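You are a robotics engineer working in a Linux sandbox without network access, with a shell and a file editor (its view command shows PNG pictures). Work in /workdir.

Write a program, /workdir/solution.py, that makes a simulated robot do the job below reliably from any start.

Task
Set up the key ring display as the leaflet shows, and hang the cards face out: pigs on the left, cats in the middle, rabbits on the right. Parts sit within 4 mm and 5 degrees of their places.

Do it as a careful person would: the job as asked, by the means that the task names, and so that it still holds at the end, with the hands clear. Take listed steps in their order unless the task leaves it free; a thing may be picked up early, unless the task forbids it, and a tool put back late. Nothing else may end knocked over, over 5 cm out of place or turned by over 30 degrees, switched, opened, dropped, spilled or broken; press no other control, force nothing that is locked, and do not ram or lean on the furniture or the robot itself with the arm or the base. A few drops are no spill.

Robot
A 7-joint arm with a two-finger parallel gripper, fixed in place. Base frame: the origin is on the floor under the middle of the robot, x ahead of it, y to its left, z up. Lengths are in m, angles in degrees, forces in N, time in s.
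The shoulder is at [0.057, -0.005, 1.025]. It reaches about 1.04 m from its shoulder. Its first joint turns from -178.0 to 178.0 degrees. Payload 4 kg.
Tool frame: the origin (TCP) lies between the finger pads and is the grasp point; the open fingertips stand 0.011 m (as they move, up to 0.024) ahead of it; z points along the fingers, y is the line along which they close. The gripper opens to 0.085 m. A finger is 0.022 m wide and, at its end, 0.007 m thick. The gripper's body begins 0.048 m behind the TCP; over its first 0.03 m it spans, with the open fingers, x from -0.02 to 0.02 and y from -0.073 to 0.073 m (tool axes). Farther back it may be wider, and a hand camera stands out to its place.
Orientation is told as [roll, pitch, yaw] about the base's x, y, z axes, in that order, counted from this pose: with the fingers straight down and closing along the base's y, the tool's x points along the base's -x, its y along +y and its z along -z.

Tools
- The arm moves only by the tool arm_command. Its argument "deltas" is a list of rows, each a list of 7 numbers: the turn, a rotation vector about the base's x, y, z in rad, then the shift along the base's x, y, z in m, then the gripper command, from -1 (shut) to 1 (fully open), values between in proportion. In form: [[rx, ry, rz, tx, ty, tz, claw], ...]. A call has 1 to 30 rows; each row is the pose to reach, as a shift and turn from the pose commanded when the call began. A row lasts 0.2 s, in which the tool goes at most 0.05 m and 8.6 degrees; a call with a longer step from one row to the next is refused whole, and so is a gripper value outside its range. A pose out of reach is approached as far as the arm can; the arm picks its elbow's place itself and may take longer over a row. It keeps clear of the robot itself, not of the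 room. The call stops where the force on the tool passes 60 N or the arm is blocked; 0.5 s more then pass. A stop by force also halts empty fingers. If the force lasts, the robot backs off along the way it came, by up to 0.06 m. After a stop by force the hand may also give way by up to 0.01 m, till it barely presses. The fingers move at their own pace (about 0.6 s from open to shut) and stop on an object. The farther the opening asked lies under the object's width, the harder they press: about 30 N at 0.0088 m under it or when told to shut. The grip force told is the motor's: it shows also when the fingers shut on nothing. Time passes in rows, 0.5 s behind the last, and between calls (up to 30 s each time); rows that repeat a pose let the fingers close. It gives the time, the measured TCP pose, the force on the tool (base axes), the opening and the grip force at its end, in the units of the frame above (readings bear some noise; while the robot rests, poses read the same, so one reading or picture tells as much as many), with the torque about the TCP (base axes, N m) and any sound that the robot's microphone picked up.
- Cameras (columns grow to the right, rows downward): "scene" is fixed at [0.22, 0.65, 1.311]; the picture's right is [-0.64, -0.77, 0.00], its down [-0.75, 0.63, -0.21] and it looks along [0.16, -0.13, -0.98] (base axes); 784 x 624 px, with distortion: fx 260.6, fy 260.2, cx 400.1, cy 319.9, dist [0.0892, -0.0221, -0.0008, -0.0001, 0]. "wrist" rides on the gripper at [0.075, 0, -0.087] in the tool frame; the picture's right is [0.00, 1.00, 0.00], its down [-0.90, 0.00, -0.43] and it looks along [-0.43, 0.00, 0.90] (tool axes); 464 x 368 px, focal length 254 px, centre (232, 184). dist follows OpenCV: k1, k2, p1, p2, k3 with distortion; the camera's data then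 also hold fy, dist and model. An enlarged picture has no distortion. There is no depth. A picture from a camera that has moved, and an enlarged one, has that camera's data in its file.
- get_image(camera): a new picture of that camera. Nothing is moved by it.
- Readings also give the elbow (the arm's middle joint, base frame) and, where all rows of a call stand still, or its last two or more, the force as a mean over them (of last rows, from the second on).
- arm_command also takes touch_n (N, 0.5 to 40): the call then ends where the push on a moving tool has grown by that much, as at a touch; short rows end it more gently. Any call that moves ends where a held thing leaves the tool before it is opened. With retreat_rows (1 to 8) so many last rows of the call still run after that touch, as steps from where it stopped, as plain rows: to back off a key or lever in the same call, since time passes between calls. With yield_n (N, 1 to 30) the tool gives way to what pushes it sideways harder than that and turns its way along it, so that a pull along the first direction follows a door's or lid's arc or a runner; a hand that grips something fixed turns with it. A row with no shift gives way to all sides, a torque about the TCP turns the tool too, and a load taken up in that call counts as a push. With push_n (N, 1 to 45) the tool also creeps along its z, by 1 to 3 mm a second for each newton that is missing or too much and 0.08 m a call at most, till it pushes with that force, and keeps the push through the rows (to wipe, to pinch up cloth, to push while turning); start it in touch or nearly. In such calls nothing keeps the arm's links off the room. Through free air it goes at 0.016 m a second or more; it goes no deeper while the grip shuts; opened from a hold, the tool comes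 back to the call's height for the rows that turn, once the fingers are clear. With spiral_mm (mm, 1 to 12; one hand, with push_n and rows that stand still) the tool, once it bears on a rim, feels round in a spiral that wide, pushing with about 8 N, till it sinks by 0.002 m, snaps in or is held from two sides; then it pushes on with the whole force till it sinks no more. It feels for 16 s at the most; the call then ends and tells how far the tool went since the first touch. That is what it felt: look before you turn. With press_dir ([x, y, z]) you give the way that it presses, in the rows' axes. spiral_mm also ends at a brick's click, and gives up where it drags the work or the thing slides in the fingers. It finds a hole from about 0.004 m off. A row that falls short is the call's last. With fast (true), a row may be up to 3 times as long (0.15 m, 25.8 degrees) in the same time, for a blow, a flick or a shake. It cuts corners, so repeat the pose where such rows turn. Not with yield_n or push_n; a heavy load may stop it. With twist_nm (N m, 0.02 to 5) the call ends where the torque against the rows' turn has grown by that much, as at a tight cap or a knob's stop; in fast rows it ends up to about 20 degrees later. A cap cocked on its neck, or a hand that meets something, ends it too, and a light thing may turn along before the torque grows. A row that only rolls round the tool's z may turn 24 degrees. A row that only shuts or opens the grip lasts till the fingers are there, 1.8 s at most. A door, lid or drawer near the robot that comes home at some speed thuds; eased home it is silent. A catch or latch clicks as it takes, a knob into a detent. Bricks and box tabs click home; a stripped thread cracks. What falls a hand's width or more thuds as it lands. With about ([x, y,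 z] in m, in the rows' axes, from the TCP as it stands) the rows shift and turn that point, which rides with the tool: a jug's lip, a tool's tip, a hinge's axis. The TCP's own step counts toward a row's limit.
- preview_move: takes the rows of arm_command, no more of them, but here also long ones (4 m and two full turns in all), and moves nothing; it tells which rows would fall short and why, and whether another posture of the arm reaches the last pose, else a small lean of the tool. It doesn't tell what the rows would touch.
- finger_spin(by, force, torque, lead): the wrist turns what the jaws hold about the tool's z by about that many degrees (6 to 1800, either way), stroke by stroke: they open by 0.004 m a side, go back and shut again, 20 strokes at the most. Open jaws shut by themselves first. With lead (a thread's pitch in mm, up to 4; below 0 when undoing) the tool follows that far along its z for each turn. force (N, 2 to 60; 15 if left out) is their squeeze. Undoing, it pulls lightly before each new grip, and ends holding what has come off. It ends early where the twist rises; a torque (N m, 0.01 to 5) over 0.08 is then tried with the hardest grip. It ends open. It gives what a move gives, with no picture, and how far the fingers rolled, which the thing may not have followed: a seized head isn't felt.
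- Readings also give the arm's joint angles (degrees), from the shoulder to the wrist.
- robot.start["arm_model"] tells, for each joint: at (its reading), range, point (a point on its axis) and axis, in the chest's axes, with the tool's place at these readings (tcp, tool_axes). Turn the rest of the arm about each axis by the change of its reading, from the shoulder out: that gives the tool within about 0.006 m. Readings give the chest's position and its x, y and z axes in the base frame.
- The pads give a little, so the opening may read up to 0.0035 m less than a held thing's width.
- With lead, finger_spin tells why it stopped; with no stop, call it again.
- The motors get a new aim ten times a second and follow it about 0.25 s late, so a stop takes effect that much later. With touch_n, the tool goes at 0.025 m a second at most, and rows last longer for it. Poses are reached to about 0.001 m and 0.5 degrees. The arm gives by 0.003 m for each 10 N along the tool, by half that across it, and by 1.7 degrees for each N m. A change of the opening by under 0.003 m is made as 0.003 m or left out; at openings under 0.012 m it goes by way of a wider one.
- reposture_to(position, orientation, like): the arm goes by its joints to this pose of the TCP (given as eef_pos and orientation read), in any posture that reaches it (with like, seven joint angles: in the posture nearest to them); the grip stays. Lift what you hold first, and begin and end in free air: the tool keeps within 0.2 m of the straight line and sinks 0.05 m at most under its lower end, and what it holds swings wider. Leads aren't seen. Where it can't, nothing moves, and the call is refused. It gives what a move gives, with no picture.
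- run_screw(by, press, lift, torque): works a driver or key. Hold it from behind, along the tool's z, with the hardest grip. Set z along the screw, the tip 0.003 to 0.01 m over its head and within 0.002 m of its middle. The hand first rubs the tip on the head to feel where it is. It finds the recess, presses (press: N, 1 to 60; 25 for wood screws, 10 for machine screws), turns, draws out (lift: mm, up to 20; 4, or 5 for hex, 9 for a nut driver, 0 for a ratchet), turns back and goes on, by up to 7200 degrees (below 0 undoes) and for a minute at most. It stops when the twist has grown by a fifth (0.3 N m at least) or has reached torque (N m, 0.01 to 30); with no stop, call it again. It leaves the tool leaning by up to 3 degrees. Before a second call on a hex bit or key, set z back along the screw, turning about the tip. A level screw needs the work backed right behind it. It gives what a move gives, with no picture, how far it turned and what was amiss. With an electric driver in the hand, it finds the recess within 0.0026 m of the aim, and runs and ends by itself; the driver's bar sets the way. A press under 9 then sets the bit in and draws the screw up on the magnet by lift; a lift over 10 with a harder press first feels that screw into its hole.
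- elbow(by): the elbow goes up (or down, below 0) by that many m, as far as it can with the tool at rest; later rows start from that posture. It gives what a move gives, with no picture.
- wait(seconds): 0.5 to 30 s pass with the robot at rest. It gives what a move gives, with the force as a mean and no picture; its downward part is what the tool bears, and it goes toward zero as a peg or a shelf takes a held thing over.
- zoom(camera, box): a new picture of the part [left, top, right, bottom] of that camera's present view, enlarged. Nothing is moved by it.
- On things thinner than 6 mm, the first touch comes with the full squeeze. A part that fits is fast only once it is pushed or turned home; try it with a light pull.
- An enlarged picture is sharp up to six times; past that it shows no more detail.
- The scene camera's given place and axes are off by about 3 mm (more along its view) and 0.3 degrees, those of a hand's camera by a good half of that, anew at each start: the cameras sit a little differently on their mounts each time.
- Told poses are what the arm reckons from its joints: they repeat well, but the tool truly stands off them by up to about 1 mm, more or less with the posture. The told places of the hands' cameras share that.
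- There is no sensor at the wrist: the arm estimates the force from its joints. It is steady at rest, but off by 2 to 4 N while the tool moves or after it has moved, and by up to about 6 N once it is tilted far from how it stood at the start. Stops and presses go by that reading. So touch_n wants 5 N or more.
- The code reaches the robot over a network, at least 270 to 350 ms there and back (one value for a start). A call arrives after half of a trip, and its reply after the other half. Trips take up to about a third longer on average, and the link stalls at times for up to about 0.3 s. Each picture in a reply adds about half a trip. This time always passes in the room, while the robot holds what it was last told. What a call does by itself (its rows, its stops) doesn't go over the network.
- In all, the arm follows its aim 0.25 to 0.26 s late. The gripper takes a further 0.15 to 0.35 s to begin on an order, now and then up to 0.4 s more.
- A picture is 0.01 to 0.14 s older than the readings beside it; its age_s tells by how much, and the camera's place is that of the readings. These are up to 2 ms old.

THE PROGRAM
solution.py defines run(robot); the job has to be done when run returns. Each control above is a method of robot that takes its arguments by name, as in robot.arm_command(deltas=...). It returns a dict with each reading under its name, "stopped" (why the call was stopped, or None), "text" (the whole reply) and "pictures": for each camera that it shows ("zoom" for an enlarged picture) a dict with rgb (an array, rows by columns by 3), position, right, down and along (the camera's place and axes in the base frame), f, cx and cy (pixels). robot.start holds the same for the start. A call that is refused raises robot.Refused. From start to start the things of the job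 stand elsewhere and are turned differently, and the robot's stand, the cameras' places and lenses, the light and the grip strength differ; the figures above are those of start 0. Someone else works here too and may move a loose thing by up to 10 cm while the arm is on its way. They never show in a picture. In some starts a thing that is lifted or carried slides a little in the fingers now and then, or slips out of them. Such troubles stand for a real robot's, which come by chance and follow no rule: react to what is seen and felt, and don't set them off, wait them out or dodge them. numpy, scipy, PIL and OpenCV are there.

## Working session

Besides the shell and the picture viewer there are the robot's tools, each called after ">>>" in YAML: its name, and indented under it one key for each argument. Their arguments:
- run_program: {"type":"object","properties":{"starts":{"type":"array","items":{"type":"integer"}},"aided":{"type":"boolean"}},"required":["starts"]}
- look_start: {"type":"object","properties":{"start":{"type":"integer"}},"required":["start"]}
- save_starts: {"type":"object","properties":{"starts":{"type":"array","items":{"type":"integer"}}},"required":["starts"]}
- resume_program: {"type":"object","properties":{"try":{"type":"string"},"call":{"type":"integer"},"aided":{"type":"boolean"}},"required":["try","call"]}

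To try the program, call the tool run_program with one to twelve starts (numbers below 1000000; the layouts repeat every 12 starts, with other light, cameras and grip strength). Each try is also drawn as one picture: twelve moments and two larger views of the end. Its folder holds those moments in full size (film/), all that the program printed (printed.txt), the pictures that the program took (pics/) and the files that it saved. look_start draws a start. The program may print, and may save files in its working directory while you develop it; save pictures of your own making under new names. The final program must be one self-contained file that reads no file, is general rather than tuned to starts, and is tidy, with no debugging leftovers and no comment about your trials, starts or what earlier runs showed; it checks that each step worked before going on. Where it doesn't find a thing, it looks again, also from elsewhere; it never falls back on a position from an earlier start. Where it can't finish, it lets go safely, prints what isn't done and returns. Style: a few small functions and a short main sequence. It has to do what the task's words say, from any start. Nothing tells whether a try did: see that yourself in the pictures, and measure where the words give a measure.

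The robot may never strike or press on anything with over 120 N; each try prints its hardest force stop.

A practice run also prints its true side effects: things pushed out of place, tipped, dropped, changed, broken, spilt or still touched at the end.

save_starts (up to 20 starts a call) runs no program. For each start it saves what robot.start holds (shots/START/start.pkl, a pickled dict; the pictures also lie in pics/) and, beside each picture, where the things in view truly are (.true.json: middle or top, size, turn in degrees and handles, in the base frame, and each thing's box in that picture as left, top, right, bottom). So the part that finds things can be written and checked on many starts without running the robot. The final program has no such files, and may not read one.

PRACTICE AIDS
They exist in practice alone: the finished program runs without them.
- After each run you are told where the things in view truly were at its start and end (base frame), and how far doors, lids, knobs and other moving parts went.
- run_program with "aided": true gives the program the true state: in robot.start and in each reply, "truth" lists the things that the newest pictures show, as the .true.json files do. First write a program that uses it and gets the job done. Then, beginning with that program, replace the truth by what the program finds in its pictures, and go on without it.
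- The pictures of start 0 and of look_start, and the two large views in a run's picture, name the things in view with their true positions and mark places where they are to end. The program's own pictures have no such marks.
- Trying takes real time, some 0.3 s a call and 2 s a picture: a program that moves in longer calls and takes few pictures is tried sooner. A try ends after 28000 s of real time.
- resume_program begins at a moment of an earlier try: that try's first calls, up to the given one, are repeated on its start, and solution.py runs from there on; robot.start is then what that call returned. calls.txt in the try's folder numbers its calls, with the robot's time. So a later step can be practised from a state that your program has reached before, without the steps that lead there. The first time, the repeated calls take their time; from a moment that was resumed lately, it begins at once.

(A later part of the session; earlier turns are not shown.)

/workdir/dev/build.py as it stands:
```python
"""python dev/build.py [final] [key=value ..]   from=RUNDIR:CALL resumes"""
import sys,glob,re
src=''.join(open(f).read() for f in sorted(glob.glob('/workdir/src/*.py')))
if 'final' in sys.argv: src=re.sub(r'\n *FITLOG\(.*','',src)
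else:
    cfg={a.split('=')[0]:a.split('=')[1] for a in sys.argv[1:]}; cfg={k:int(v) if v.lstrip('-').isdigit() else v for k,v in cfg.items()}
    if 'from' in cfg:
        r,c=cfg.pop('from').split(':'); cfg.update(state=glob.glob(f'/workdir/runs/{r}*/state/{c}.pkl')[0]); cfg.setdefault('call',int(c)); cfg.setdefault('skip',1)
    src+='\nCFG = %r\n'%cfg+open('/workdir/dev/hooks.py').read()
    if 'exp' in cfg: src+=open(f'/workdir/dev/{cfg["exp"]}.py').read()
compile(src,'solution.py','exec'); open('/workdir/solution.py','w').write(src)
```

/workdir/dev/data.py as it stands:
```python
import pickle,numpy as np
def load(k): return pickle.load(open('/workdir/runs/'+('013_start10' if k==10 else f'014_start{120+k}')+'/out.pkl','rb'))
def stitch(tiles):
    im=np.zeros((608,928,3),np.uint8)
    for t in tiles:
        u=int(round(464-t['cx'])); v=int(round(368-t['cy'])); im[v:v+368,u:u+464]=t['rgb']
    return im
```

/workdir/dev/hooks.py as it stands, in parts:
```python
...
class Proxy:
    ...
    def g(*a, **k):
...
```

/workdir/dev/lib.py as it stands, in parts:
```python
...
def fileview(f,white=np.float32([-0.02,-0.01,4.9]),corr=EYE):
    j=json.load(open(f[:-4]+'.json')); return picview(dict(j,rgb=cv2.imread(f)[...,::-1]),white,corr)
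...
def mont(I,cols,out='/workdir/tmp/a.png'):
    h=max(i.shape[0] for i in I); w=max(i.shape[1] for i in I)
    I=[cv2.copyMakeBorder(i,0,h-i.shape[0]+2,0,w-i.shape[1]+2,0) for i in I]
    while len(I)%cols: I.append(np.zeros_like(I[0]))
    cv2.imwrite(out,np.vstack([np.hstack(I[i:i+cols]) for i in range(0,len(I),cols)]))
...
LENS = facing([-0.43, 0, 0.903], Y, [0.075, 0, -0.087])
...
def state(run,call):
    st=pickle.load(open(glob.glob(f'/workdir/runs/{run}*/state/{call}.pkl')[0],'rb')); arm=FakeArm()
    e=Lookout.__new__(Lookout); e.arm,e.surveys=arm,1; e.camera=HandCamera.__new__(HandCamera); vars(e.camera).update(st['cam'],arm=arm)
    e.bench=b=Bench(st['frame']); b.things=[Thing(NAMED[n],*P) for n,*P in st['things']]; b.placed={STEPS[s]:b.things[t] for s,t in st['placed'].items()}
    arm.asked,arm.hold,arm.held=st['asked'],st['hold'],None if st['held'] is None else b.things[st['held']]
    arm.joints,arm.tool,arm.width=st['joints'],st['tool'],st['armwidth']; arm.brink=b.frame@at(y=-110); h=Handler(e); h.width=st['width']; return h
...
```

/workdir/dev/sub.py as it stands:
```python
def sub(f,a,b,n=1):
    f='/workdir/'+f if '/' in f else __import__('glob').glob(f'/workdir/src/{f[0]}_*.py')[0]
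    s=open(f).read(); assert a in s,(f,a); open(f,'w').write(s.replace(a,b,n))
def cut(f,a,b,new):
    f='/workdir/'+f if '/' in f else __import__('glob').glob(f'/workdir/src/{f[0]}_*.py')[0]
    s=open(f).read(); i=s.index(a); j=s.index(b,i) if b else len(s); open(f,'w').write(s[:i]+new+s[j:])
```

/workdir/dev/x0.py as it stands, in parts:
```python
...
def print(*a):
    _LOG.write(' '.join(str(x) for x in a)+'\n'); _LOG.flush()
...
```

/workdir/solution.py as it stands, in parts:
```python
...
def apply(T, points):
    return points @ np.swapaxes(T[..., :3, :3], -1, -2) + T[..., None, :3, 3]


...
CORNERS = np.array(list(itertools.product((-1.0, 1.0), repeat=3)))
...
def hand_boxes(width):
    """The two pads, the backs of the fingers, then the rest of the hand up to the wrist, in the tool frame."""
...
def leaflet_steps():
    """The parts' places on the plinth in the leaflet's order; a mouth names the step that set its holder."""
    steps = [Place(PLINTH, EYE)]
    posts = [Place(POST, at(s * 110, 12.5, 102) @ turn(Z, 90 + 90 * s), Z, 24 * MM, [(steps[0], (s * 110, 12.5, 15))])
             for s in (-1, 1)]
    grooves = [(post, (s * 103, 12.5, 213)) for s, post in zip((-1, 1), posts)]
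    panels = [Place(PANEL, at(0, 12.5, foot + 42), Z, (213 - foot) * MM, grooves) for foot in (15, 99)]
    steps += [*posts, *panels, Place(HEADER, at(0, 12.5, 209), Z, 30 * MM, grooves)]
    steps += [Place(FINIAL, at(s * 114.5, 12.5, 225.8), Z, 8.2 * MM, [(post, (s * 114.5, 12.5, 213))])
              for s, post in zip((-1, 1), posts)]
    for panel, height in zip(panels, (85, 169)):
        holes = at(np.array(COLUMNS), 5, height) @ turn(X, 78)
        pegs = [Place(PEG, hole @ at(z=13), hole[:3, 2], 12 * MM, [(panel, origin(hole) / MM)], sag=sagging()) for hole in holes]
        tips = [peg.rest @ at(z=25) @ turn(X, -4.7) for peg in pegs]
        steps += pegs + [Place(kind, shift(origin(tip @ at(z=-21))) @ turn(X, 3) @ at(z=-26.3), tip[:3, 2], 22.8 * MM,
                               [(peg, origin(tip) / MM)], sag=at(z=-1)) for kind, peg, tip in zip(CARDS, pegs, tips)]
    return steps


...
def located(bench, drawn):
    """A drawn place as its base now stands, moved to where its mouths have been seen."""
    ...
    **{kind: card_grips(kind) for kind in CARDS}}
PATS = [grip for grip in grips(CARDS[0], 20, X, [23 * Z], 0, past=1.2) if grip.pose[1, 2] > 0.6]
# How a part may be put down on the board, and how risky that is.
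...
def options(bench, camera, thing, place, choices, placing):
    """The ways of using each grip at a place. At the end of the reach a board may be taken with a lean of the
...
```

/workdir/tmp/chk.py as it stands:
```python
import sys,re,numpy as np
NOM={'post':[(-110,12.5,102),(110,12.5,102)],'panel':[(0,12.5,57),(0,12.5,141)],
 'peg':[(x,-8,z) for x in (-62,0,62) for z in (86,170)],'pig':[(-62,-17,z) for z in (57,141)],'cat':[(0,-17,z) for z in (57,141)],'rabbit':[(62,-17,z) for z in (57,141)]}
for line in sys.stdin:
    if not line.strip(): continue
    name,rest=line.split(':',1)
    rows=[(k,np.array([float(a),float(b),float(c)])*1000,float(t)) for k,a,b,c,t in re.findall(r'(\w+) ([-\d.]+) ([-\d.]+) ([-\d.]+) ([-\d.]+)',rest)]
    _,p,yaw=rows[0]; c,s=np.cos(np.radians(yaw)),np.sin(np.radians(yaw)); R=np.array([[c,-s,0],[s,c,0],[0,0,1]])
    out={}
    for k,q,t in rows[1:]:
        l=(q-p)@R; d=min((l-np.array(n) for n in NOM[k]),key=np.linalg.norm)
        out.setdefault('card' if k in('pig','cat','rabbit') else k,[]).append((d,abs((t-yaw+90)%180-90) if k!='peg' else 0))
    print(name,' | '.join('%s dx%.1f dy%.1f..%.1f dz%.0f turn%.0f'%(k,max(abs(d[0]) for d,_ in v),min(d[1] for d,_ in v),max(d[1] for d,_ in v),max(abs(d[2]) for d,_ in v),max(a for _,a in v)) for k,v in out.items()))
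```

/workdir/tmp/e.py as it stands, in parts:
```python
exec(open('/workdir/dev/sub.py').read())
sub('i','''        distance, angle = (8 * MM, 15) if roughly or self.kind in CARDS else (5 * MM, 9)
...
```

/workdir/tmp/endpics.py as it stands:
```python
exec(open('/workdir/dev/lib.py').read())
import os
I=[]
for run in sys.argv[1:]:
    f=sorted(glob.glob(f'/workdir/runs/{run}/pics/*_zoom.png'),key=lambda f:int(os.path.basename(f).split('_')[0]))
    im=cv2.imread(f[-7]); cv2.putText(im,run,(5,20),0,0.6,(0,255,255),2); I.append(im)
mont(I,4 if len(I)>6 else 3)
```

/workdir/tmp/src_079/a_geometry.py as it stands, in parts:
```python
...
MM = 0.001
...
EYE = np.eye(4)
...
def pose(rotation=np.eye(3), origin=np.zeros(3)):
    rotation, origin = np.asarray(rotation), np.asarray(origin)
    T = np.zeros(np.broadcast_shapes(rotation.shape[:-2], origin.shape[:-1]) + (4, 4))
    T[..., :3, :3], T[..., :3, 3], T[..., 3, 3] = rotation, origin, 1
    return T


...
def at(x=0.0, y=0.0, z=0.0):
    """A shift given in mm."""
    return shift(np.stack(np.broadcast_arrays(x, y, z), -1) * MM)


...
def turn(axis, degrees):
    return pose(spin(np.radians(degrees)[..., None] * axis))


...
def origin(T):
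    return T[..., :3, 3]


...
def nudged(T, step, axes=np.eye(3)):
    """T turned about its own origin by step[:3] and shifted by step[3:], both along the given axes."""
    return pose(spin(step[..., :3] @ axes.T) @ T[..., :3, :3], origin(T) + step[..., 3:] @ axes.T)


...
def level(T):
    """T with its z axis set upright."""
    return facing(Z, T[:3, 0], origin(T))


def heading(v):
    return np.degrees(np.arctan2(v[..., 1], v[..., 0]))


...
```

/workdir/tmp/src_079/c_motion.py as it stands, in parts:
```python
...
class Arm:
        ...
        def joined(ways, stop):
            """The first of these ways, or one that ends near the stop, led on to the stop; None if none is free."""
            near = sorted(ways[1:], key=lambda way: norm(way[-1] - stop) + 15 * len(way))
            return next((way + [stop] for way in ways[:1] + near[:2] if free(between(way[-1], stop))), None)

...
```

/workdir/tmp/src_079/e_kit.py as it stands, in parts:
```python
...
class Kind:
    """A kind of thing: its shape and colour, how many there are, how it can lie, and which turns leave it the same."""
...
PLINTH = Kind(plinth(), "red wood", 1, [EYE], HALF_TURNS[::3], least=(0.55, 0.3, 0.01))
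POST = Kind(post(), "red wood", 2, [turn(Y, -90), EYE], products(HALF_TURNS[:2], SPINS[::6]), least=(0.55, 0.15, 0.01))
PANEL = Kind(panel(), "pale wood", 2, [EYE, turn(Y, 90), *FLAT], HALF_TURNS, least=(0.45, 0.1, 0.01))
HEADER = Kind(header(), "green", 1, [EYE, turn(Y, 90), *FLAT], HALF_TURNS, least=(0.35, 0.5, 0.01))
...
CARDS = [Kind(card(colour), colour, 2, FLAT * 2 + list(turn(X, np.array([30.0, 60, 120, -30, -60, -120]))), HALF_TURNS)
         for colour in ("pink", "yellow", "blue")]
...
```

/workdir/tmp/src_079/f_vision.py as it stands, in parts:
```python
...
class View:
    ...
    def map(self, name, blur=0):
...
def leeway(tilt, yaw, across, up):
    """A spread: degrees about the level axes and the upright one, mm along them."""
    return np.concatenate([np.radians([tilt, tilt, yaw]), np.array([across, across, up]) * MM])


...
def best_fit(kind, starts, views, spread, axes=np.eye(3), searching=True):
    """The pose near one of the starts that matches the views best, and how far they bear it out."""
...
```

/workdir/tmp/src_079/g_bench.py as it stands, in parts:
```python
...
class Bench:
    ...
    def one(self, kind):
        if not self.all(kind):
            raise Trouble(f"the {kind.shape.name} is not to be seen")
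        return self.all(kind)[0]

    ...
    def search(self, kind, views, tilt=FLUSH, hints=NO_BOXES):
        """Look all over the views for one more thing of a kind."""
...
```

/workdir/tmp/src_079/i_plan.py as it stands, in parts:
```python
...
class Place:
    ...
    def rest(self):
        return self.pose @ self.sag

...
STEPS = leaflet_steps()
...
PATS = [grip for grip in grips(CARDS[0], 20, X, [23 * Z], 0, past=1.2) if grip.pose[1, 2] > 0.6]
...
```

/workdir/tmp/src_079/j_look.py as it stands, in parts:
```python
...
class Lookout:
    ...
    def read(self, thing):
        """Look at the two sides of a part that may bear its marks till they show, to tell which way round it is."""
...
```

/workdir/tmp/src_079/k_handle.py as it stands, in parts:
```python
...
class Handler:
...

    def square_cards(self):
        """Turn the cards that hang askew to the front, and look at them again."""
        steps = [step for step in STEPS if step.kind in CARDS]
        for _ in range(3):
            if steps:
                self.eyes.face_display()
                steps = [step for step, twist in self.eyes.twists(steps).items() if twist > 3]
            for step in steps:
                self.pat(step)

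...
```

View /workdir/tmp/a.png

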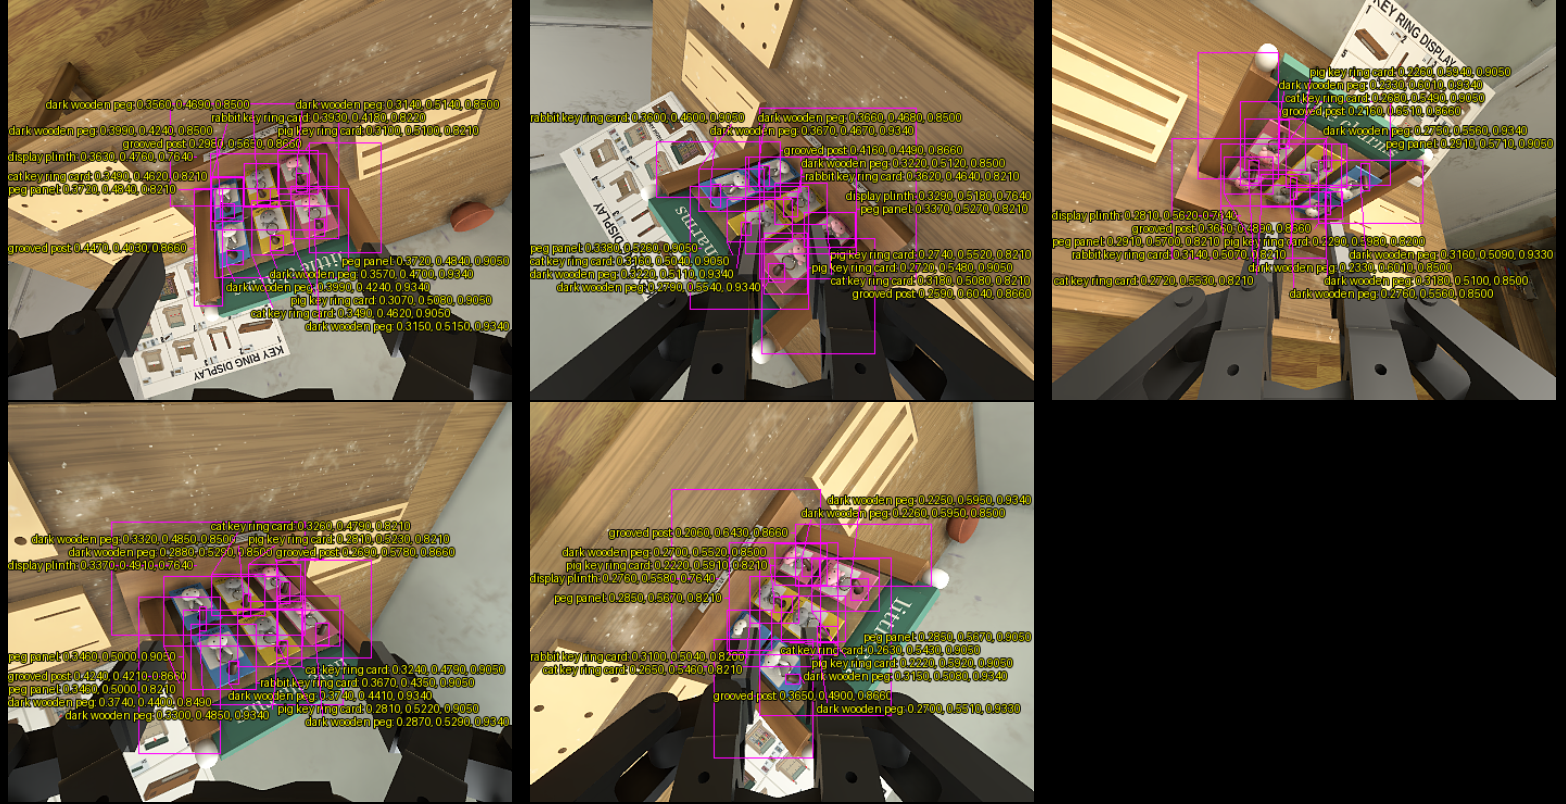

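```bash
cd /workdir && export OMP_NUM_THREADS=1 OPENBLAS_NUM_THREADS=1 && grep -l " pat " runs/07[5-7]*/log.txt; cat > tmp/pt.py <<'E'
exec(open('/workdir/dev/lib.py').read())
import re,os
for run in sys.argv[1:]:
    L=open(f'/workdir/runs/{run}/log.txt').read().split('\n')
    i=[k for k,l in enumerate(L) if 'square_cards' in l][0]; c=int(L[i].split()[0])
    h=state(run,c); B=h.bench; P=level(B.one(PLINTH).pose); print(run)
    for l in L[i:]:
        m=re.search(r'fit#(\d+) (\w+ card)',l)
        if m:
            kind,start,best,axes=pickle.load(open(f'/workdir/runs/{run}/fits/{m[1]}.pkl','rb'))[:4]
            Q=inv(P)@best
            print('   ',l.split()[0],m[2],'mid',(origin(Q@at(y=-6.3))/MM).round(1),'hole y %.1f'%(origin(Q@at(z=26.3))[1]/MM),'tilt %.1f tw %.1f'%(np.degrees(np.arcsin(-Q[1,2])),heading(Q[:3,0])),l[l.index('ERR'):] if 'ERR' in l else '')
        elif ' pat ' in l: print(l)
print([ (origin(s.rest@at(y=-6.3))/MM,origin(s.rest@at(z=26.3))/MM) for s in STEPS if s.kind in CARDS][0])
print([(g.pose[:3,2].round(2),g.pose[:3,0].round(2)) for g in PATS])
E
python tmp/pt.py $(grep -l " pat " runs/07[5-7]*/log.txt | cut -d/ -f2) | cut -c1-200
```

```text
runs/075_start57/log.txt
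runs/075_start59/log.txt
runs/075_start60/log.txt
runs/075_start62/log.txt
075_start57
    1142 pink card mid [-61.3 -17.8  57.4] hole y -12.4 tilt 1.9 tw 6.8 ERR [0.1 4.6 0.1]
    1143 yellow card mid [  0.1 -16.6  57.2] hole y -11.1 tilt 1.6 tw -4.2 ERR [1.2 4.9 0]
    1144 blue card mid [ 61.6 -19.1  57.2] hole y -13.6 tilt 1.7 tw -3.0 ERR [1.7 5.2 -84.1]
    1145 pink card mid [-61.8 -18.5 140.7] hole y -13.1 tilt 1.9 tw 4.0 ERR [0.6 4.6 -0.6]
    1146 yellow card mid [ -0.2 -17.7 141.1] hole y -12.1 tilt 1.6 tw -2.6 ERR [0.8 5.3 -0.2]
    1147 blue card mid [ 60.8 -18.2 141.6] hole y -12.6 tilt 1.5 tw -1.7 ERR [0.8 6.1 0.3]
1147 2143s pat step11 pink card
    1152 pink card mid [-61.  -15.9  56.5] hole y -10.4 tilt 1.6 tw 4.5 ERR [0.7 6.4 -0.8]
    1152 pink card mid [-60.5 -16.2  57.8] hole y -10.8 tilt 2.0 tw 7.0 ERR [0.9 6.1 0.6]
1153 2152s pat step12 yellow card
    1159 yellow card mid [  1.9 -16.9  56.6] hole y -11.6 tilt 2.2 tw 1.1 ERR [2.4 4.6 -0.6]
    1159 yellow card mid [  1.1 -15.8  57.6] hole y -10.3 tilt 1.9 tw -3.9 ERR [2.2 5.7 0.4]
1160 2161s pat step13 blue card
    1166 blue card mid [ 62.5 -17.9  57.2] hole y -12.9 tilt 2.9 tw -2.2 ERR [2.5 6.4 -83.9]
1167 2170s pat step17 pink card
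    1173 pink card mid [-60.6 -17.4 141.4] hole y -12.0 tilt 2.0 tw 4.0 ERR [1.9 5.7 0.2]
    1178 pink card mid [-60.7 -16.5  56.7] hole y -10.9 tilt 1.5 tw -4.4 ERR [2 3 -0.5]
    1178 pink card mid [-60.4 -13.9  58.2] hole y -8.6 tilt 2.1 tw -0.0 ERR [1.9 5.6 1]
    1179 yellow card mid [  1.5 -15.7  56.2] hole y -10.5 tilt 2.5 tw 1.4 ERR [2 3 -0.9]
    1179 yellow card mid [  1.8 -13.2  58.5] hole y -7.8 tilt 1.9 tw -0.2 ERR [2.5 5.5 1.3]
    1180 blue card mid [ 63.  -15.9  57.3] hole y -11.2 tilt 3.3 tw -0.4 ERR [2.2 7.6 -83.8]
    1180 blue card mid [ 63.  -16.   58.5] hole y -10.8 tilt 2.2 tw -0.1 ERR [2.1 7.5 -82.7]
    1181 pink card mid [-60.8 -16.2 141.1] hole y -11.2 tilt 3.0 tw 0.1 ERR [2.1 5.5 1]
    1181 pink card mid [-60.8 -16.  141.9] hole y -10.5 tilt 1.7 tw 0.1 ERR [2.1 5.6 1.7]
075_start59
    1204 pink card mid [-63.6 -16.9  57.4] hole y -11.4 tilt 1.7 tw -4.7 ERR [2 4.8 0.3]
    1205 yellow card mid [ -0.9 -19.1  58. ] hole y -15.0 tilt 4.8 tw 0.7 ERR [1.1 4.7 2.2]
    1206 blue card mid [ 60.3 -19.3  57.8] hole y -14.8 tilt 3.7 tw -2.6 ERR [0.5 5.8 -83.1]
    1206 blue card mid [ 60.4 -20.8  57.1] hole y -15.3 tilt 1.8 tw -0.7 ERR [0.3 4.4 -84]
    1207 pink card mid [-63.1 -18.1 140.8] hole y -12.6 tilt 1.7 tw -4.2 ERR [1.8 5.7 -0.3]
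    1208 yellow card mid [ -0.7 -19.4 141.6] hole y -13.9 tilt 1.7 tw -0.5 ERR [0.8 5.2 0.5]
    1209 blue card mid [ 60.9 -19.3 141.6] hole y -14.0 tilt 2.1 tw 0.1 ERR [0.8 5.8 0.5]
1209 2090s pat step11 pink card
    1217 pink card mid [-64.3 -16.2  55.2] hole y -11.1 tilt 2.6 tw -0.7 ERR [0.8 5.5 -1.8]
    1217 pink card mid [-65.1 -16.4  57.4] hole y -11.0 tilt 1.9 tw -4.7 ERR [0.4 5.3 0.3]
1218 2105s pat step17 pink card
    1225 pink card mid [-64.  -15.6 137.6] hole y -10.8 tilt 3.2 tw 0.3 ERR [0.3 8.3 -3.3]
    1225 pink card mid [-64.  -18.4 141.2] hole y -13.1 tilt 2.0 tw -4.3 ERR [0.8 5.4 0.2]
    1231 pink card mid [-62.3 -18.3  58.7] hole y -13.6 tilt 3.4 tw 2.0 ERR [2.4 0.6 1.8]
    1231 pink card mid [-62.7 -14.8  58.8] hole y -9.5 tilt 2.2 tw -0.0 ERR [2.2 4.1 1.8]
    1232 pink card mid [-62.4 -17.9 142.8] hole y -13.1 tilt 3.3 tw 1.4 ERR [1.1 2.5 1.9]
    1232 pink card mid [-62.4 -15.1 141.4] hole y -10.0 tilt 2.6 tw 0.3 ERR [1.1 5.3 0.4]
075_start60
    1352 pink card mid [-62.1 -17.1  58.3] hole y -11.7 tilt 1.8 tw -3.6 ERR [1.5 5.1 0.5]
    1353 yellow card mid [  0.1 -18.4  58.2] hole y -13.0 tilt 1.8 tw -6.7 ERR [1.9 5.8 0.3]
    1354 blue card mid [ 62.7 -18.5  57.8] hole y -13.1 tilt 1.8 tw -0.6 ERR [1.6 4.9 0]
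    1355 pink card mid [-62.4 -19.4 141.9] hole y -14.0 tilt 1.9 tw -1.4 ERR [1.1 5.6 0.1]
    1356 yellow card mid [ -1.2 -20.8 143.4] hole y -15.8 tilt 2.8 tw 0.8 ERR [0.4 2.7 1.7]
    1356 yellow card mid [ -0.9 -17.3 141.6] hole y -11.8 tilt 1.7 tw 1.6 ERR [0.6 6.2 -0.2]
    1357 blue card mid [ 61.6 -18.2 142. ] hole y -12.9 tilt 2.3 tw 0.4 ERR [0.3 5.3 84.2]
1357 2419s pat step11 pink card
    1362 pink card mid [-61.7 -16.4  54. ] hole y -11.3 tilt 2.5 tw 0.8 ERR [1.4 5.8 -3.8]
    1362 pink card mid [-62.8 -16.4  57.7] hole y -10.9 tilt 1.7 tw -3.8 ERR [0.9 5.8 -0.2]
1363 2431s pat step12 yellow card
    1369 yellow card mid [ -0.2 -16.7  56.2] hole y -11.7 tilt 2.8 tw -3.5 ERR [1.3 7.5 -1.5]
    1369 yellow card mid [ -0.6 -17.6  57.6] hole y -12.2 tilt 1.9 tw -6.5 ERR [1.2 6.6 -0.2]
    1379 pink card mid [-62.5 -16.5  56.6] hole y -11.4 tilt 2.5 tw -1.2 ERR [0.9 4.2 -1.2]
    1379 pink card mid [-62.7 -14.5  57.5] hole y -9.1 tilt 1.9 tw 0.2 ERR [0.5 6.3 -0.3]
    1380 yellow card mid [ -0.3 -16.6  56.3] hole y -11.6 tilt 2.7 tw 0.2 ERR [0.7 4.8 -1.4]
    1380 yellow card mid [ -0.3 -16.   58.1] hole y -10.8 tilt 2.4 tw -0.1 ERR [0.7 5.4 0.3]
075_start62
    1324 pink card mid [-61.5 -16.1  57.8] hole y -10.9 tilt 2.3 tw -6.0 ERR [1 6.4 0.4]
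    1325 yellow card mid [  1.7 -18.   58.5] hole y -13.8 tilt 4.6 tw 0.4 ERR [-0.1 6.1 1.3]
    1326 blue card mid [ 62.8 -18.5  58.4] hole y -14.4 tilt 4.6 tw -0.2 ERR [-0.5 6.4 2.3]
    1327 pink card mid [-62.9 -15.1 140. ] hole y -10.8 tilt 4.2 tw -2.2 ERR [-1.6 10.9 -1.2]
    1327 pink card mid [-61.7 -19.5 141.6] hole y -14.1 tilt 1.9 tw -4.6 ERR [0 6.5 0.1]
    1328 yellow card mid [  0.7 -17.9 141.7] hole y -12.5 tilt 1.9 tw -0.0 ERR [0.3 6.2 0.3]
    1329 blue card mid [ 63.9 -18.  142.5] hole y -12.7 tilt 2.0 tw 1.7 ERR [0.4 6.9 86.1]
1329 2168s pat step11 pink card
    1337 pink card mid [-60.6 -16.8  55.4] hole y -11.6 tilt 2.5 tw -1.1 ERR [1.4 5.7 -1.9]
    1337 pink card mid [-61.7 -16.8  57.5] hole y -11.5 tilt 2.0 tw -6.0 ERR [0.8 5.6 0.1]
1338 2182s pat step17 pink card
    1344 pink card mid [-61.6 -17.5 139.6] hole y -12.5 tilt 2.8 tw -0.6 ERR [-0.4 8.5 -1.7]
    1344 pink card mid [-61.7 -20.3 141. ] hole y -14.9 tilt 1.8 tw -4.7 ERR [-0.1 5.7 -0.4]
    1349 pink card mid [-62.1 -16.3  55.8] hole y -11.0 tilt 2.1 tw 0.3 ERR [-1 4 -1.6]
    1349 pink card mid [-61.6 -14.9  56.7] hole y -9.7 tilt 2.3 tw -0.3 ERR [-0.5 5.5 -0.7]
    1350 pink card mid [-61.6 -17.6 140.4] hole y -12.2 tilt 1.9 tw -0.1 ERR [-0.4 5.6 -1]
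(array([-62.  , -17.1 ,  57.09]), array([-62.  , -12.19,  83.68]))
[(array([0., 1., 0.]), array([0., 0., 1.])), (array([0., 1., 0.]), array([ 0.,  0., -1.])), (array([0.  , 0.97, 0.26]), array([ 0.  , -0.26,  0.97])), (array([0.  , 0.97, 0.26]), array([ 0.  ,  0.26, 
```

```bash
cd /workdir && export OMP_NUM_THREADS=1 OPENBLAS_NUM_THREADS=1 && cat > tmp/track.py <<'E'
exec(open('/workdir/dev/lib.py').read())
import os
run=sys.argv[1]; P=at(*map(float,sys.argv[2:4]),764)@turn(Z,float(sys.argv[4]))
fs=sorted(glob.glob(f'/workdir/runs/{run}/pics/*_zoom.png'),key=lambda f:int(os.path.basename(f).split('_')[0]))
print(len(fs), open(fs[10][:-4]+'.json').read())
E
python tmp/track.py 079_start306 274 558 -55; python - <<'E'
import cv2,glob,numpy as np
exec(open('/workdir/dev/lib.py').read())
fs=sorted(glob.glob('/workdir/runs/079_start306/film/*.png'))[3:]
I=[]
for f in fs:
    im=cv2.imread(f); h,w=im.shape[:2]; c=cv2.resize(im[int(h*.45):int(h*.85),int(w*.25):int(w*.8)],None,fx=1.4,fy=1.4,interpolation=cv2.INTER_CUBIC); cv2.putText(c,f[-12:],(5,20),0,0.6,(0,255,255),2); I.append(c)
print(im.shape); mont(I,3)
E
grep -v "zoom$\|arm_command$\|reposture_to$" runs/079_start306/calls.txt | head; tail -45 runs/079_start303/calls.txt | awk '{printf "%s:%s ",$1,substr($4,1,3)}'
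```

```text
625 {"position": [0.0294, 0.6115, 1.2322], "right": [0.6674, -0.7447, 0.0024], "down": [-0.7423, -0.6656, -0.0772], "along": [0.0591, 0.0497, -0.997], "f": 508.1, "cx": 0.0, "cy": 368.0, "age_s": 0.039}
(400, 640, 3)
1 0.2 s get_image
1165:zoo 1166:zoo 1167:zoo 1168:zoo 1169:rep 1170:rep 1171:rep 1172:zoo 1173:zoo 1174:zoo 1175:zoo 1176:zoo 1177:zoo 1178:zoo 1179:arm 1180:rep 1181:rep 1182:rep 1183:rep 1184:arm 1185:zoo 1186:zoo 1187:arm 1188:arm 1189:arm 1190:rep 1191:rep 1192:arm 1193:zoo 1194:zoo 1195:arm 1196:arm 1197:arm 1198:rep 1199:arm 1200:zoo 1201:zoo 1202:arm 1203:arm 1204:rep 1205:rep 1206:zoo 1207:zoo 1208:zoo 1209:zoo 
```

View /workdir/tmp/a.png

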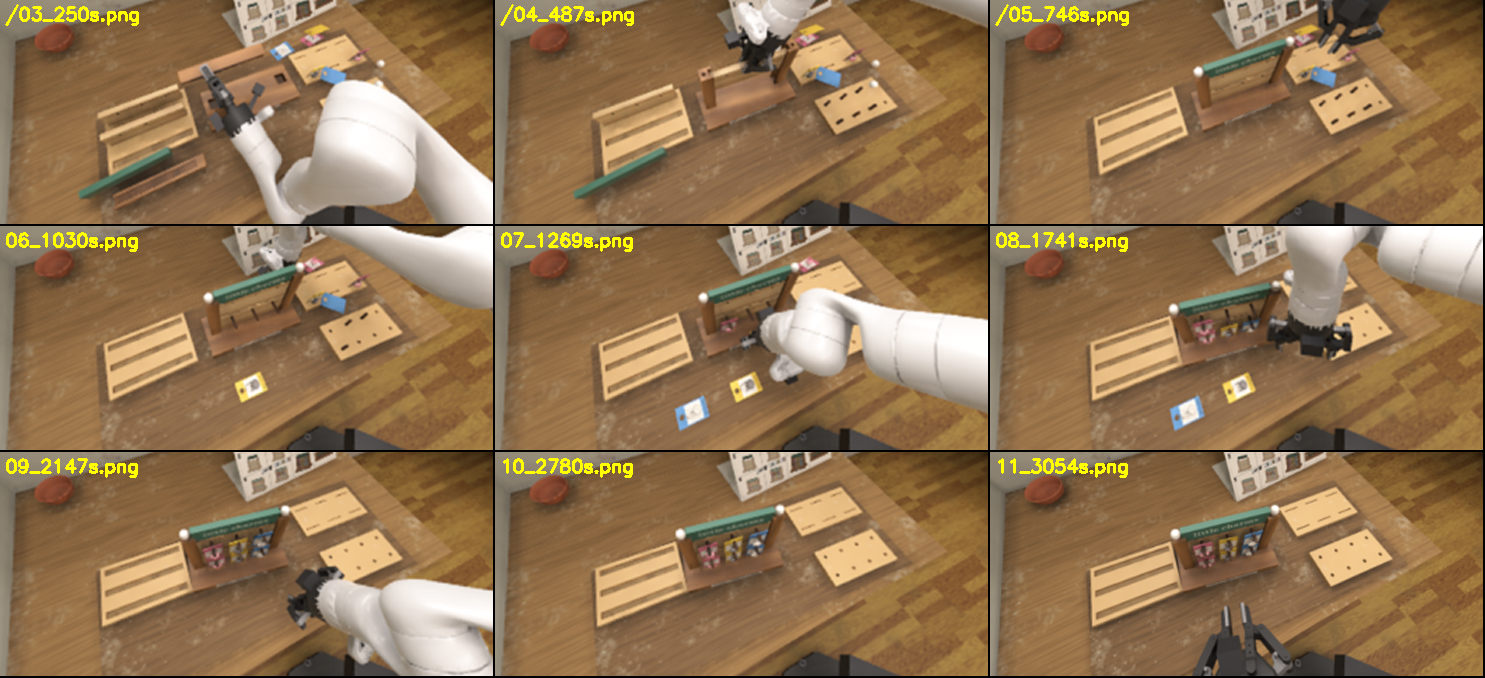

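```bash
cd /workdir && export OMP_NUM_THREADS=1 OPENBLAS_NUM_THREADS=1 && cat > tmp/track.py <<'E'
exec(open('/workdir/dev/lib.py').read())
import os
run='079_start306'
calls=[l.split() for l in open(f'/workdir/runs/{run}/calls.txt')]
have={int(os.path.basename(f).split('_')[0]) for f in glob.glob(f'/workdir/runs/{run}/pics/*_zoom.png')}
print(sorted(have)[:12],[c[0] for c in calls if c[3]=='zoom'][:12], len(have), sum(c[3]=='zoom' for c in calls))
print([ (c[0],c[1]) for c in calls if abs(float(c[1])-1269)<3 or abs(float(c[1])-1741)<3])
E
python tmp/track.py
```

```text
[5, 6, 7, 8, 11, 12, 13, 14, 19, 20, 21, 22] ['4', '5', '6', '7', '9', '10', '11', '12', '16', '17', '18', '19'] 625 625
[('649', '1266.4'), ('650', '1267.8'), ('651', '1268.2'), ('652', '1268.8'), ('653', '1269.4'), ('654', '1270.9'), ('655', '1271.3'), ('906', '1741.0'), ('907', '1743.6')]
```

```bash
cd /workdir && export OMP_NUM_THREADS=1 OPENBLAS_NUM_THREADS=1 && cat > tmp/track.py <<'E'
exec(open('/workdir/dev/lib.py').read())
import os
run='079_start306'
calls=[l.split() for l in open(f'/workdir/runs/{run}/calls.txt')]
pics=sorted(glob.glob(f'/workdir/runs/{run}/pics/*_zoom.png'),key=lambda f:int(os.path.basename(f).split('_')[0]))
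zs=[c for c in calls if c[3]=='zoom']
shape=joined(*[(s.kind.shape,s.pose) for s in STEPS if s.kind in (PLINTH,POST,PANEL,HEADER)])
kind=Kind(shape,'red wood',1,[EYE],least=(0.45,0,0))
P=at(303,538,764)@turn(Z,-48); 
first=True
for c,f in zip(zs,pics):
    if not 600<int(c[0])<910: continue
    v=fileview(f)
    if v.f>520: continue
    st=[P]*2+([nudged(P,np.array([0,0,0,x,y,0])*MM) for x in(-20,0,20) for y in (-20,0,20)] if first else [at(274,558,764)@turn(Z,-55)])
    T,sh=best_fit(kind,st,[v],leeway(0.3,2,6,1))
    if sh[0]>0.5: P=level(T); first=False
    print(c[0],c[1],(origin(T)/MM).round(),round(heading(T[:3,0]),1),sh.round(2),'eye',(origin(inv(P)@v.camera)/MM).round())
E
python tmp/track.py
```

```text
613 1208.3 [321. 527. 763.] -49.4 [0.72 0.96 0.42] eye [-63. -95. 201.]
621 1216.1 [321. 527. 763.] -49.4 [0.71 0.82 0.42] eye [-62. -70. 197.]
623 1219.0 [321. 527. 764.] -49.3 [0.62 0.67 0.41] eye [-61. -61. 195.]
629 1227.3 [321. 527. 763.] -49.4 [0.67 0.9  0.45] eye [-63. -77. 222.]
633 1233.6 [320. 527. 763.] -49.2 [0.74 0.91 0.42] eye [ -29. -164.  230.]
652 1268.8 [321. 530. 764.] -49.2 [0.62 0.73 0.36] eye [  -0. -176.  167.]
660 1276.6 [321. 530. 764.] -49.2 [0.62 0.81 0.38] eye [   1. -151.  164.]
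662 1279.3 [321. 530. 764.] -49.2 [0.62 0.79 0.39] eye [   1. -144.  162.]
668 1287.7 [321. 530. 764.] -49.2 [0.67 0.76 0.43] eye [   0. -139.  201.]
673 1295.2 [320. 528. 764.] -48.9 [0.64 0.85 0.45] eye [ -36. -146.  237.]
691 1330.8 [321. 527. 763.] -49.2 [0.7  0.84 0.44] eye [ 62. -96. 218.]
694 1333.7 [320. 527. 764.] -49.0 [0.73 0.91 0.26] eye [  46. -133.  188.]
700 1340.0 [321. 527. 763.] -49.2 [0.71 0.74 0.44] eye [ 62. -73. 215.]
702 1342.9 [322. 527. 763.] -49.3 [0.63 0.83 0.45] eye [ 61. -64. 213.]
708 1351.5 [321. 526. 764.] -49.3 [0.66 0.82 0.47] eye [ 63. -80. 240.]
711 1355.9 [321. 526. 764.] -49.2 [0.7  0.79 0.47] eye [ -17. -143.  264.]
728 1392.2 [321. 527. 764.] -49.4 [0.66 0.87 0.49] eye [-97. -74. 315.]
729 1392.9 [321. 527. 765.] -49.3 [0.64 0.89 0.44] eye [-97. -73. 314.]
738 1402.7 [321. 527. 764.] -49.6 [0.65 0.65 0.5 ] eye [-95. -38. 306.]
740 1405.3 [321. 527. 764.] -49.6 [0.61 0.74 0.5 ] eye [-95. -28. 306.]
742 1410.5 [321. 527. 764.] -49.4 [0.69 0.71 0.51] eye [-109.  -57.  360.]
746 1421.3 [320. 527. 764.] -49.1 [0.7  0.55 0.42] eye [ -52. -172.  236.]
754 1438.4 [320. 527. 764.] -49.1 [0. 0. 0.] eye [ 136. -111.  106.]
766 1459.2 [321. 526. 764.] -49.4 [0.69 0.9  0.49] eye [-69. -76. 302.]
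767 1460.1 [322. 525. 764.] -49.4 [0.69 0.94 0.47] eye [-69. -76. 302.]
776 1471.5 [324. 525. 763.] -49.5 [0.69 0.69 0.48] eye [-70. -39. 295.]
778 1474.0 [323. 525. 763.] -49.5 [0.71 0.78 0.47] eye [-68. -31. 293.]
780 1479.3 [321. 527. 764.] -49.6 [0.68 0.71 0.51] eye [-89. -62. 343.]
783 1487.1 [320. 527. 764.] -49.2 [0.69 0.49 0.46] eye [ -40. -145.  251.]
789 1493.0 [321. 527. 763.] -49.4 [0.75 0.78 0.44] eye [ -26. -112.  242.]
794 1508.6 [321. 527. 763.] -49.4 [0. 0. 0.] eye [  82. -113.  107.]
805 1527.7 [321. 526. 764.] -49.4 [0.7  0.95 0.31] eye [-33. -80. 280.]
806 1528.6 [321. 526. 765.] -49.3 [0.69 1.   0.31] eye [-33. -80. 280.]
814 1538.2 [322. 526. 764.] -49.6 [0.7  0.78 0.29] eye [-32. -43. 274.]
816 1540.7 [323. 526. 764.] -49.6 [0.71 0.78 0.29] eye [-32. -38. 271.]
818 1546.0 [323. 526. 763.] -49.6 [0.69 0.76 0.37] eye [-68. -70. 314.]
822 1553.4 [320. 526. 764.] -49.1 [0.66 0.94 0.48] eye [-17. -91. 252.]
848 1619.8 [320. 528. 765.] -49.2 [0.58 0.77 0.21] eye [ -61. -193.  112.]
851 1622.9 [321. 531. 764.] -49.2 [0.75 0.   0.  ] eye [ -43. -218.  165.]
858 1631.7 [319. 529. 765.] -49.6 [0.48 0.81 0.22] eye [ -61. -174.  109.]
860 1634.5 [325. 534. 767.] -47.2 [0.38 0.58 0.21] eye [ -61. -163.  106.]
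866 1643.0 [320. 529. 764.] -49.3 [0.55 0.64 0.15] eye [ -63. -185.  125.]
870 1651.6 [320. 529. 764.] -49.1 [0.72 0.83 0.4 ] eye [ -16. -205.  227.]
889 1697.2 [272. 558. 764.] -55.1 [0.52 0.76 0.18] eye [  73. -170.  111.]
892 1700.3 [270. 557. 764.] -53.4 [0.38 0.   0.  ] eye [  98. -188.  141.]
909 1752.1 [274. 554. 764.] -55.5 [0.75 0.92 0.27] eye [440. -78. 463.]
```

```bash
cd /workdir && export OMP_NUM_THREADS=1 OPENBLAS_NUM_THREADS=1 && cat > tmp/track2.py <<'E'
exec(open('/workdir/dev/lib.py').read())
import os
run='079_start306'
calls=[l.split() for l in open(f'/workdir/runs/{run}/calls.txt')]
pics=sorted(glob.glob(f'/workdir/runs/{run}/pics/*_zoom.png'),key=lambda f:int(os.path.basename(f).split('_')[0]))
F=dict(zip([c[0] for c in calls if c[3]=='zoom'],pics)); P=at(321,527,764)@turn(Z,-49.3); I=[]
for c in calls[864:912]:
    s=''
    if c[0] in F:
        v=fileview(F[c[0]]); T=inv(P)@v.camera@inv(LENS); s='tcp %s z%s x%s'%((origin(T)/MM).round(),T[:3,2].round(1),T[:3,0].round(1))
        im=cv2.imread(F[c[0]]); cv2.putText(im,c[0],(5,20),0,0.7,(0,255,255),2); I.append(cv2.resize(im,None,fx=.66,fy=.66))
    print(*c,s)
mont(I[:18],6)
E
python tmp/track2.py
```

```text
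865 1642.6 s arm_command 
866 1643.0 s zoom tcp [-63. -72. 152.] z[ 0.   0.9 -0.5] x[ 0.  -0.5 -0.9]
867 1643.7 s zoom tcp [-63. -72. 151.] z[ 0.   0.9 -0.5] x[ 0.  -0.5 -0.9]
868 1645.4 s arm_command 
869 1651.3 s reposture_to 
870 1651.6 s zoom tcp [ -40. -102.  181.] z[ 0.3  0.6 -0.8] x[ 0.7 -0.7 -0.3]
871 1652.2 s zoom tcp [ -40. -102.  181.] z[ 0.3  0.6 -0.8] x[ 0.7 -0.7 -0.3]
872 1652.8 s zoom tcp [ -40. -102.  181.] z[ 0.3  0.6 -0.8] x[ 0.7 -0.7 -0.3]
873 1653.4 s zoom tcp [ -40. -102.  181.] z[ 0.3  0.6 -0.8] x[ 0.7 -0.7 -0.3]
874 1654.1 s zoom tcp [ -40. -102.  181.] z[ 0.3  0.6 -0.8] x[ 0.7 -0.7 -0.3]
875 1656.2 s arm_command 
876 1670.7 s reposture_to 
877 1671.1 s zoom tcp [ -79. -157.   47.] z[ 0.5 -0.  -0.9] x[0.9 0.  0.5]
878 1672.5 s arm_command 
879 1672.9 s zoom tcp [ -72. -157.   32.] z[ 0.5  0.  -0.9] x[0.9 0.  0.5]
880 1674.2 s arm_command 
881 1676.7 s arm_command 
882 1678.8 s arm_command 
883 1680.4 s arm_command 
884 1680.8 s zoom tcp [ -59. -157.   34.] z[ 0.5  0.  -0.9] x[0.9 0.  0.5]
885 1692.1 s reposture_to 
886 1694.9 s reposture_to 
887 1696.2 s arm_command 
888 1696.5 s zoom tcp [ -0. -82. 138.] z[-0.   0.9 -0.5] x[-0.  -0.5 -0.9]
889 1697.2 s zoom tcp [ -0. -82. 138.] z[-0.   0.9 -0.5] x[-0.  -0.5 -0.9]
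890 1698.2 s zoom tcp [ -0. -82. 139.] z[-0.   0.9 -0.5] x[-0.  -0.5 -0.9]
891 1700.0 s arm_command 
892 1700.3 s zoom tcp [  39. -104.  171.] z[ 0.2  0.9 -0.4] x[-0.  -0.4 -0.9]
893 1702.1 s arm_command 
894 1705.3 s arm_command 
895 1713.8 s reposture_to 
896 1718.2 s reposture_to 
897 1721.2 s reposture_to 
898 1721.5 s zoom tcp [ -64. -157.   34.] z[ 0.5  0.  -0.9] x[0.9 0.  0.5]
899 1723.6 s arm_command 
900 1725.3 s arm_command 
901 1728.3 s arm_command 
902 1730.1 s reposture_to 
903 1730.5 s zoom tcp [-105. -156.   50.] z[ 0.4 -0.  -0.9] x[0.9 0.2 0.4]
904 1733.0 s arm_command 
905 1735.7 s arm_command 
906 1741.0 s reposture_to 
907 1743.6 s reposture_to 
908 1751.7 s reposture_to 
909 1752.1 s zoom tcp [ 384. -168.  351.] z[-0.1  0.4 -0.9] x[-0.2  0.9  0.5]
910 1752.6 s zoom tcp [ 384. -168.  351.] z[-0.1  0.4 -0.9] x[-0.2  0.9  0.5]
911 1753.1 s zoom tcp [ 384. -168.  351.] z[-0.1  0.4 -0.9] x[-0.2  0.9  0.5]
912 1753.7 s zoom tcp [ 384. -168.  351.] z[-0.1  0.4 -0.9] x[-0.2  0.9  0.5]
```

View /workdir/tmp/a.png

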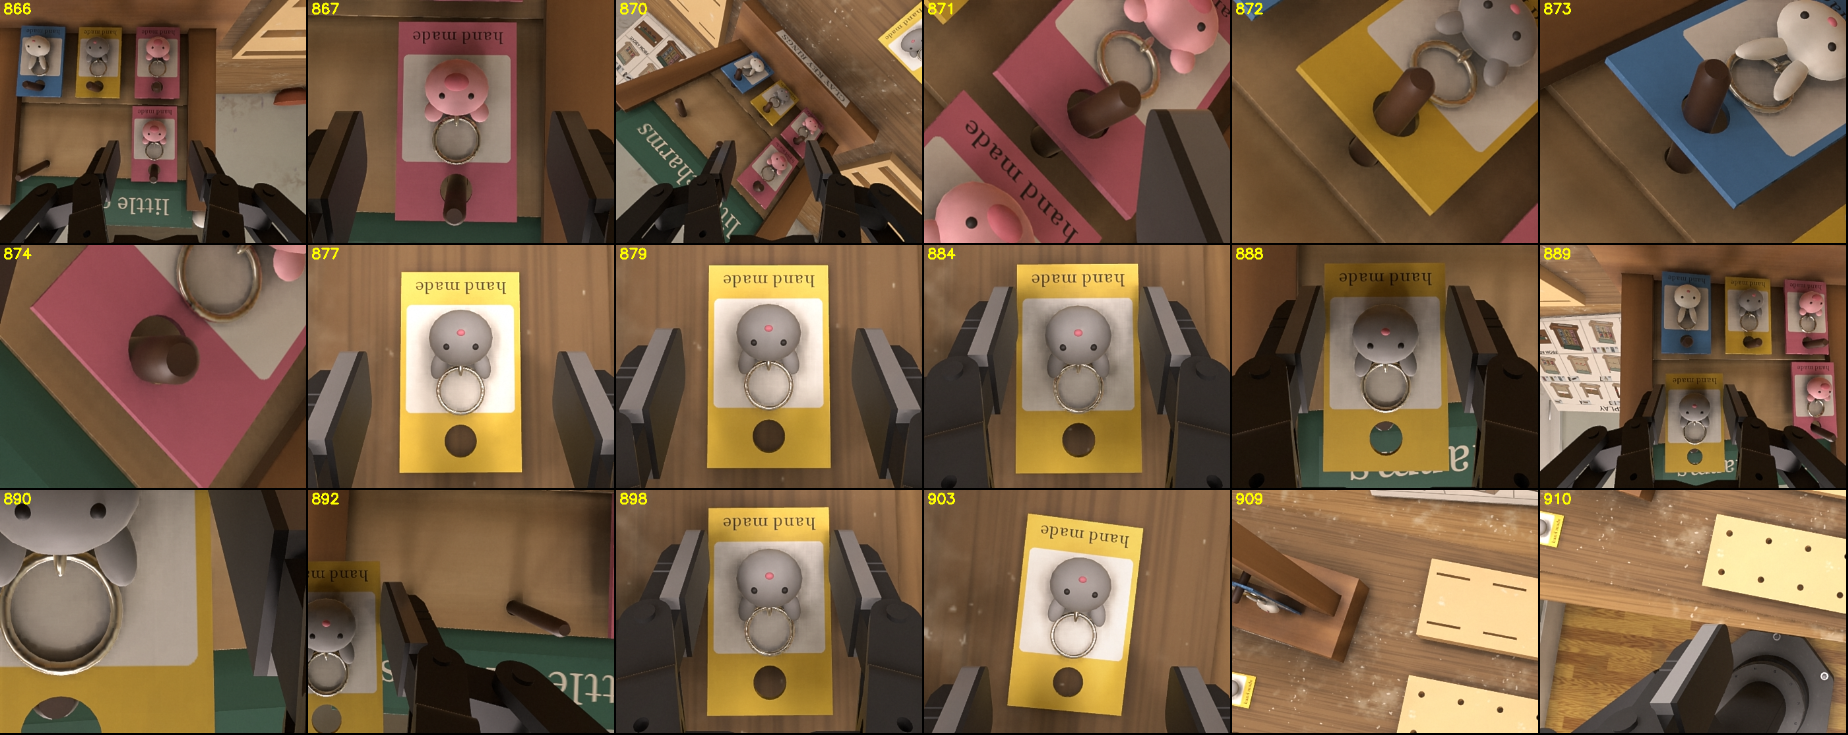

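```bash
cd /workdir && export OMP_NUM_THREADS=1 OPENBLAS_NUM_THREADS=1 && cat > tmp/ed.py <<'E'
exec(open('/workdir/dev/sub.py').read())
sub('i','[23 * Z], 0, past=1.2)','[23 * Z], 0, past=-0.2)')
sub('i','at(z=-21))) @ turn(X, 3) @ at(z=-26.3), tip[:3, 2], 22.8 * MM','at(z=-20.5))) @ turn(X, 3) @ at(z=-26.3), tip[:3, 2], 22.3 * MM')
E
python tmp/ed.py && python - <<'E'
exec(open('/workdir/dev/lib.py').read())
print(len(PATS),[(origin(s.rest@at(y=-6.3))/MM) for s in STEPS if s.kind in CARDS][0])
h=state('075_start57',max(int(f.split('/')[-1][:-4]) for f in glob.glob('/workdir/runs/075_start57/state/*.pkl')))
for s in STEPS:
    if s.kind in CARDS:
        c,t,_=options(h.bench,h.camera,h.bench.placed[s],located(h.bench,s),PATS,False).best(); g=PATS[c.argmin()]
        print(c.min().round(2), (apply(g.pose@hand_boxes(g.width)[:2],CORNERS)[...,1].max()/MM).round(2))
E
python dev/build.py final && diff solution.py tmp/final_079.py; cp solution.py tmp/final_080.py; rm -rf tmp/src_080; cp -r src tmp/src_080; md5sum solution.py
```

```text
14 [-62.   -17.59  57.18]
0.34 -0.2
0.25 -0.2
0.47 -0.2
0.33 -0.2
0.56 -0.2
0.64 -0.2
1461c1461
<         steps += pegs + [Place(kind, shift(origin(tip @ at(z=-20.5))) @ turn(X, 3) @ at(z=-26.3), tip[:3, 2], 22.3 * MM,
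---
>         steps += pegs + [Place(kind, shift(origin(tip @ at(z=-21))) @ turn(X, 3) @ at(z=-26.3), tip[:3, 2], 22.8 * MM,
1609c1609
< PATS = [grip for grip in grips(CARDS[0], 20, X, [23 * Z], 0, past=-0.2) if grip.pose[1, 2] > 0.6]
---
> PATS = [grip for grip in grips(CARDS[0], 20, X, [23 * Z], 0, past=1.2) if grip.pose[1, 2] > 0.6]
44fee7066ec4ad2235f219a57c71a56f  solution.py
```

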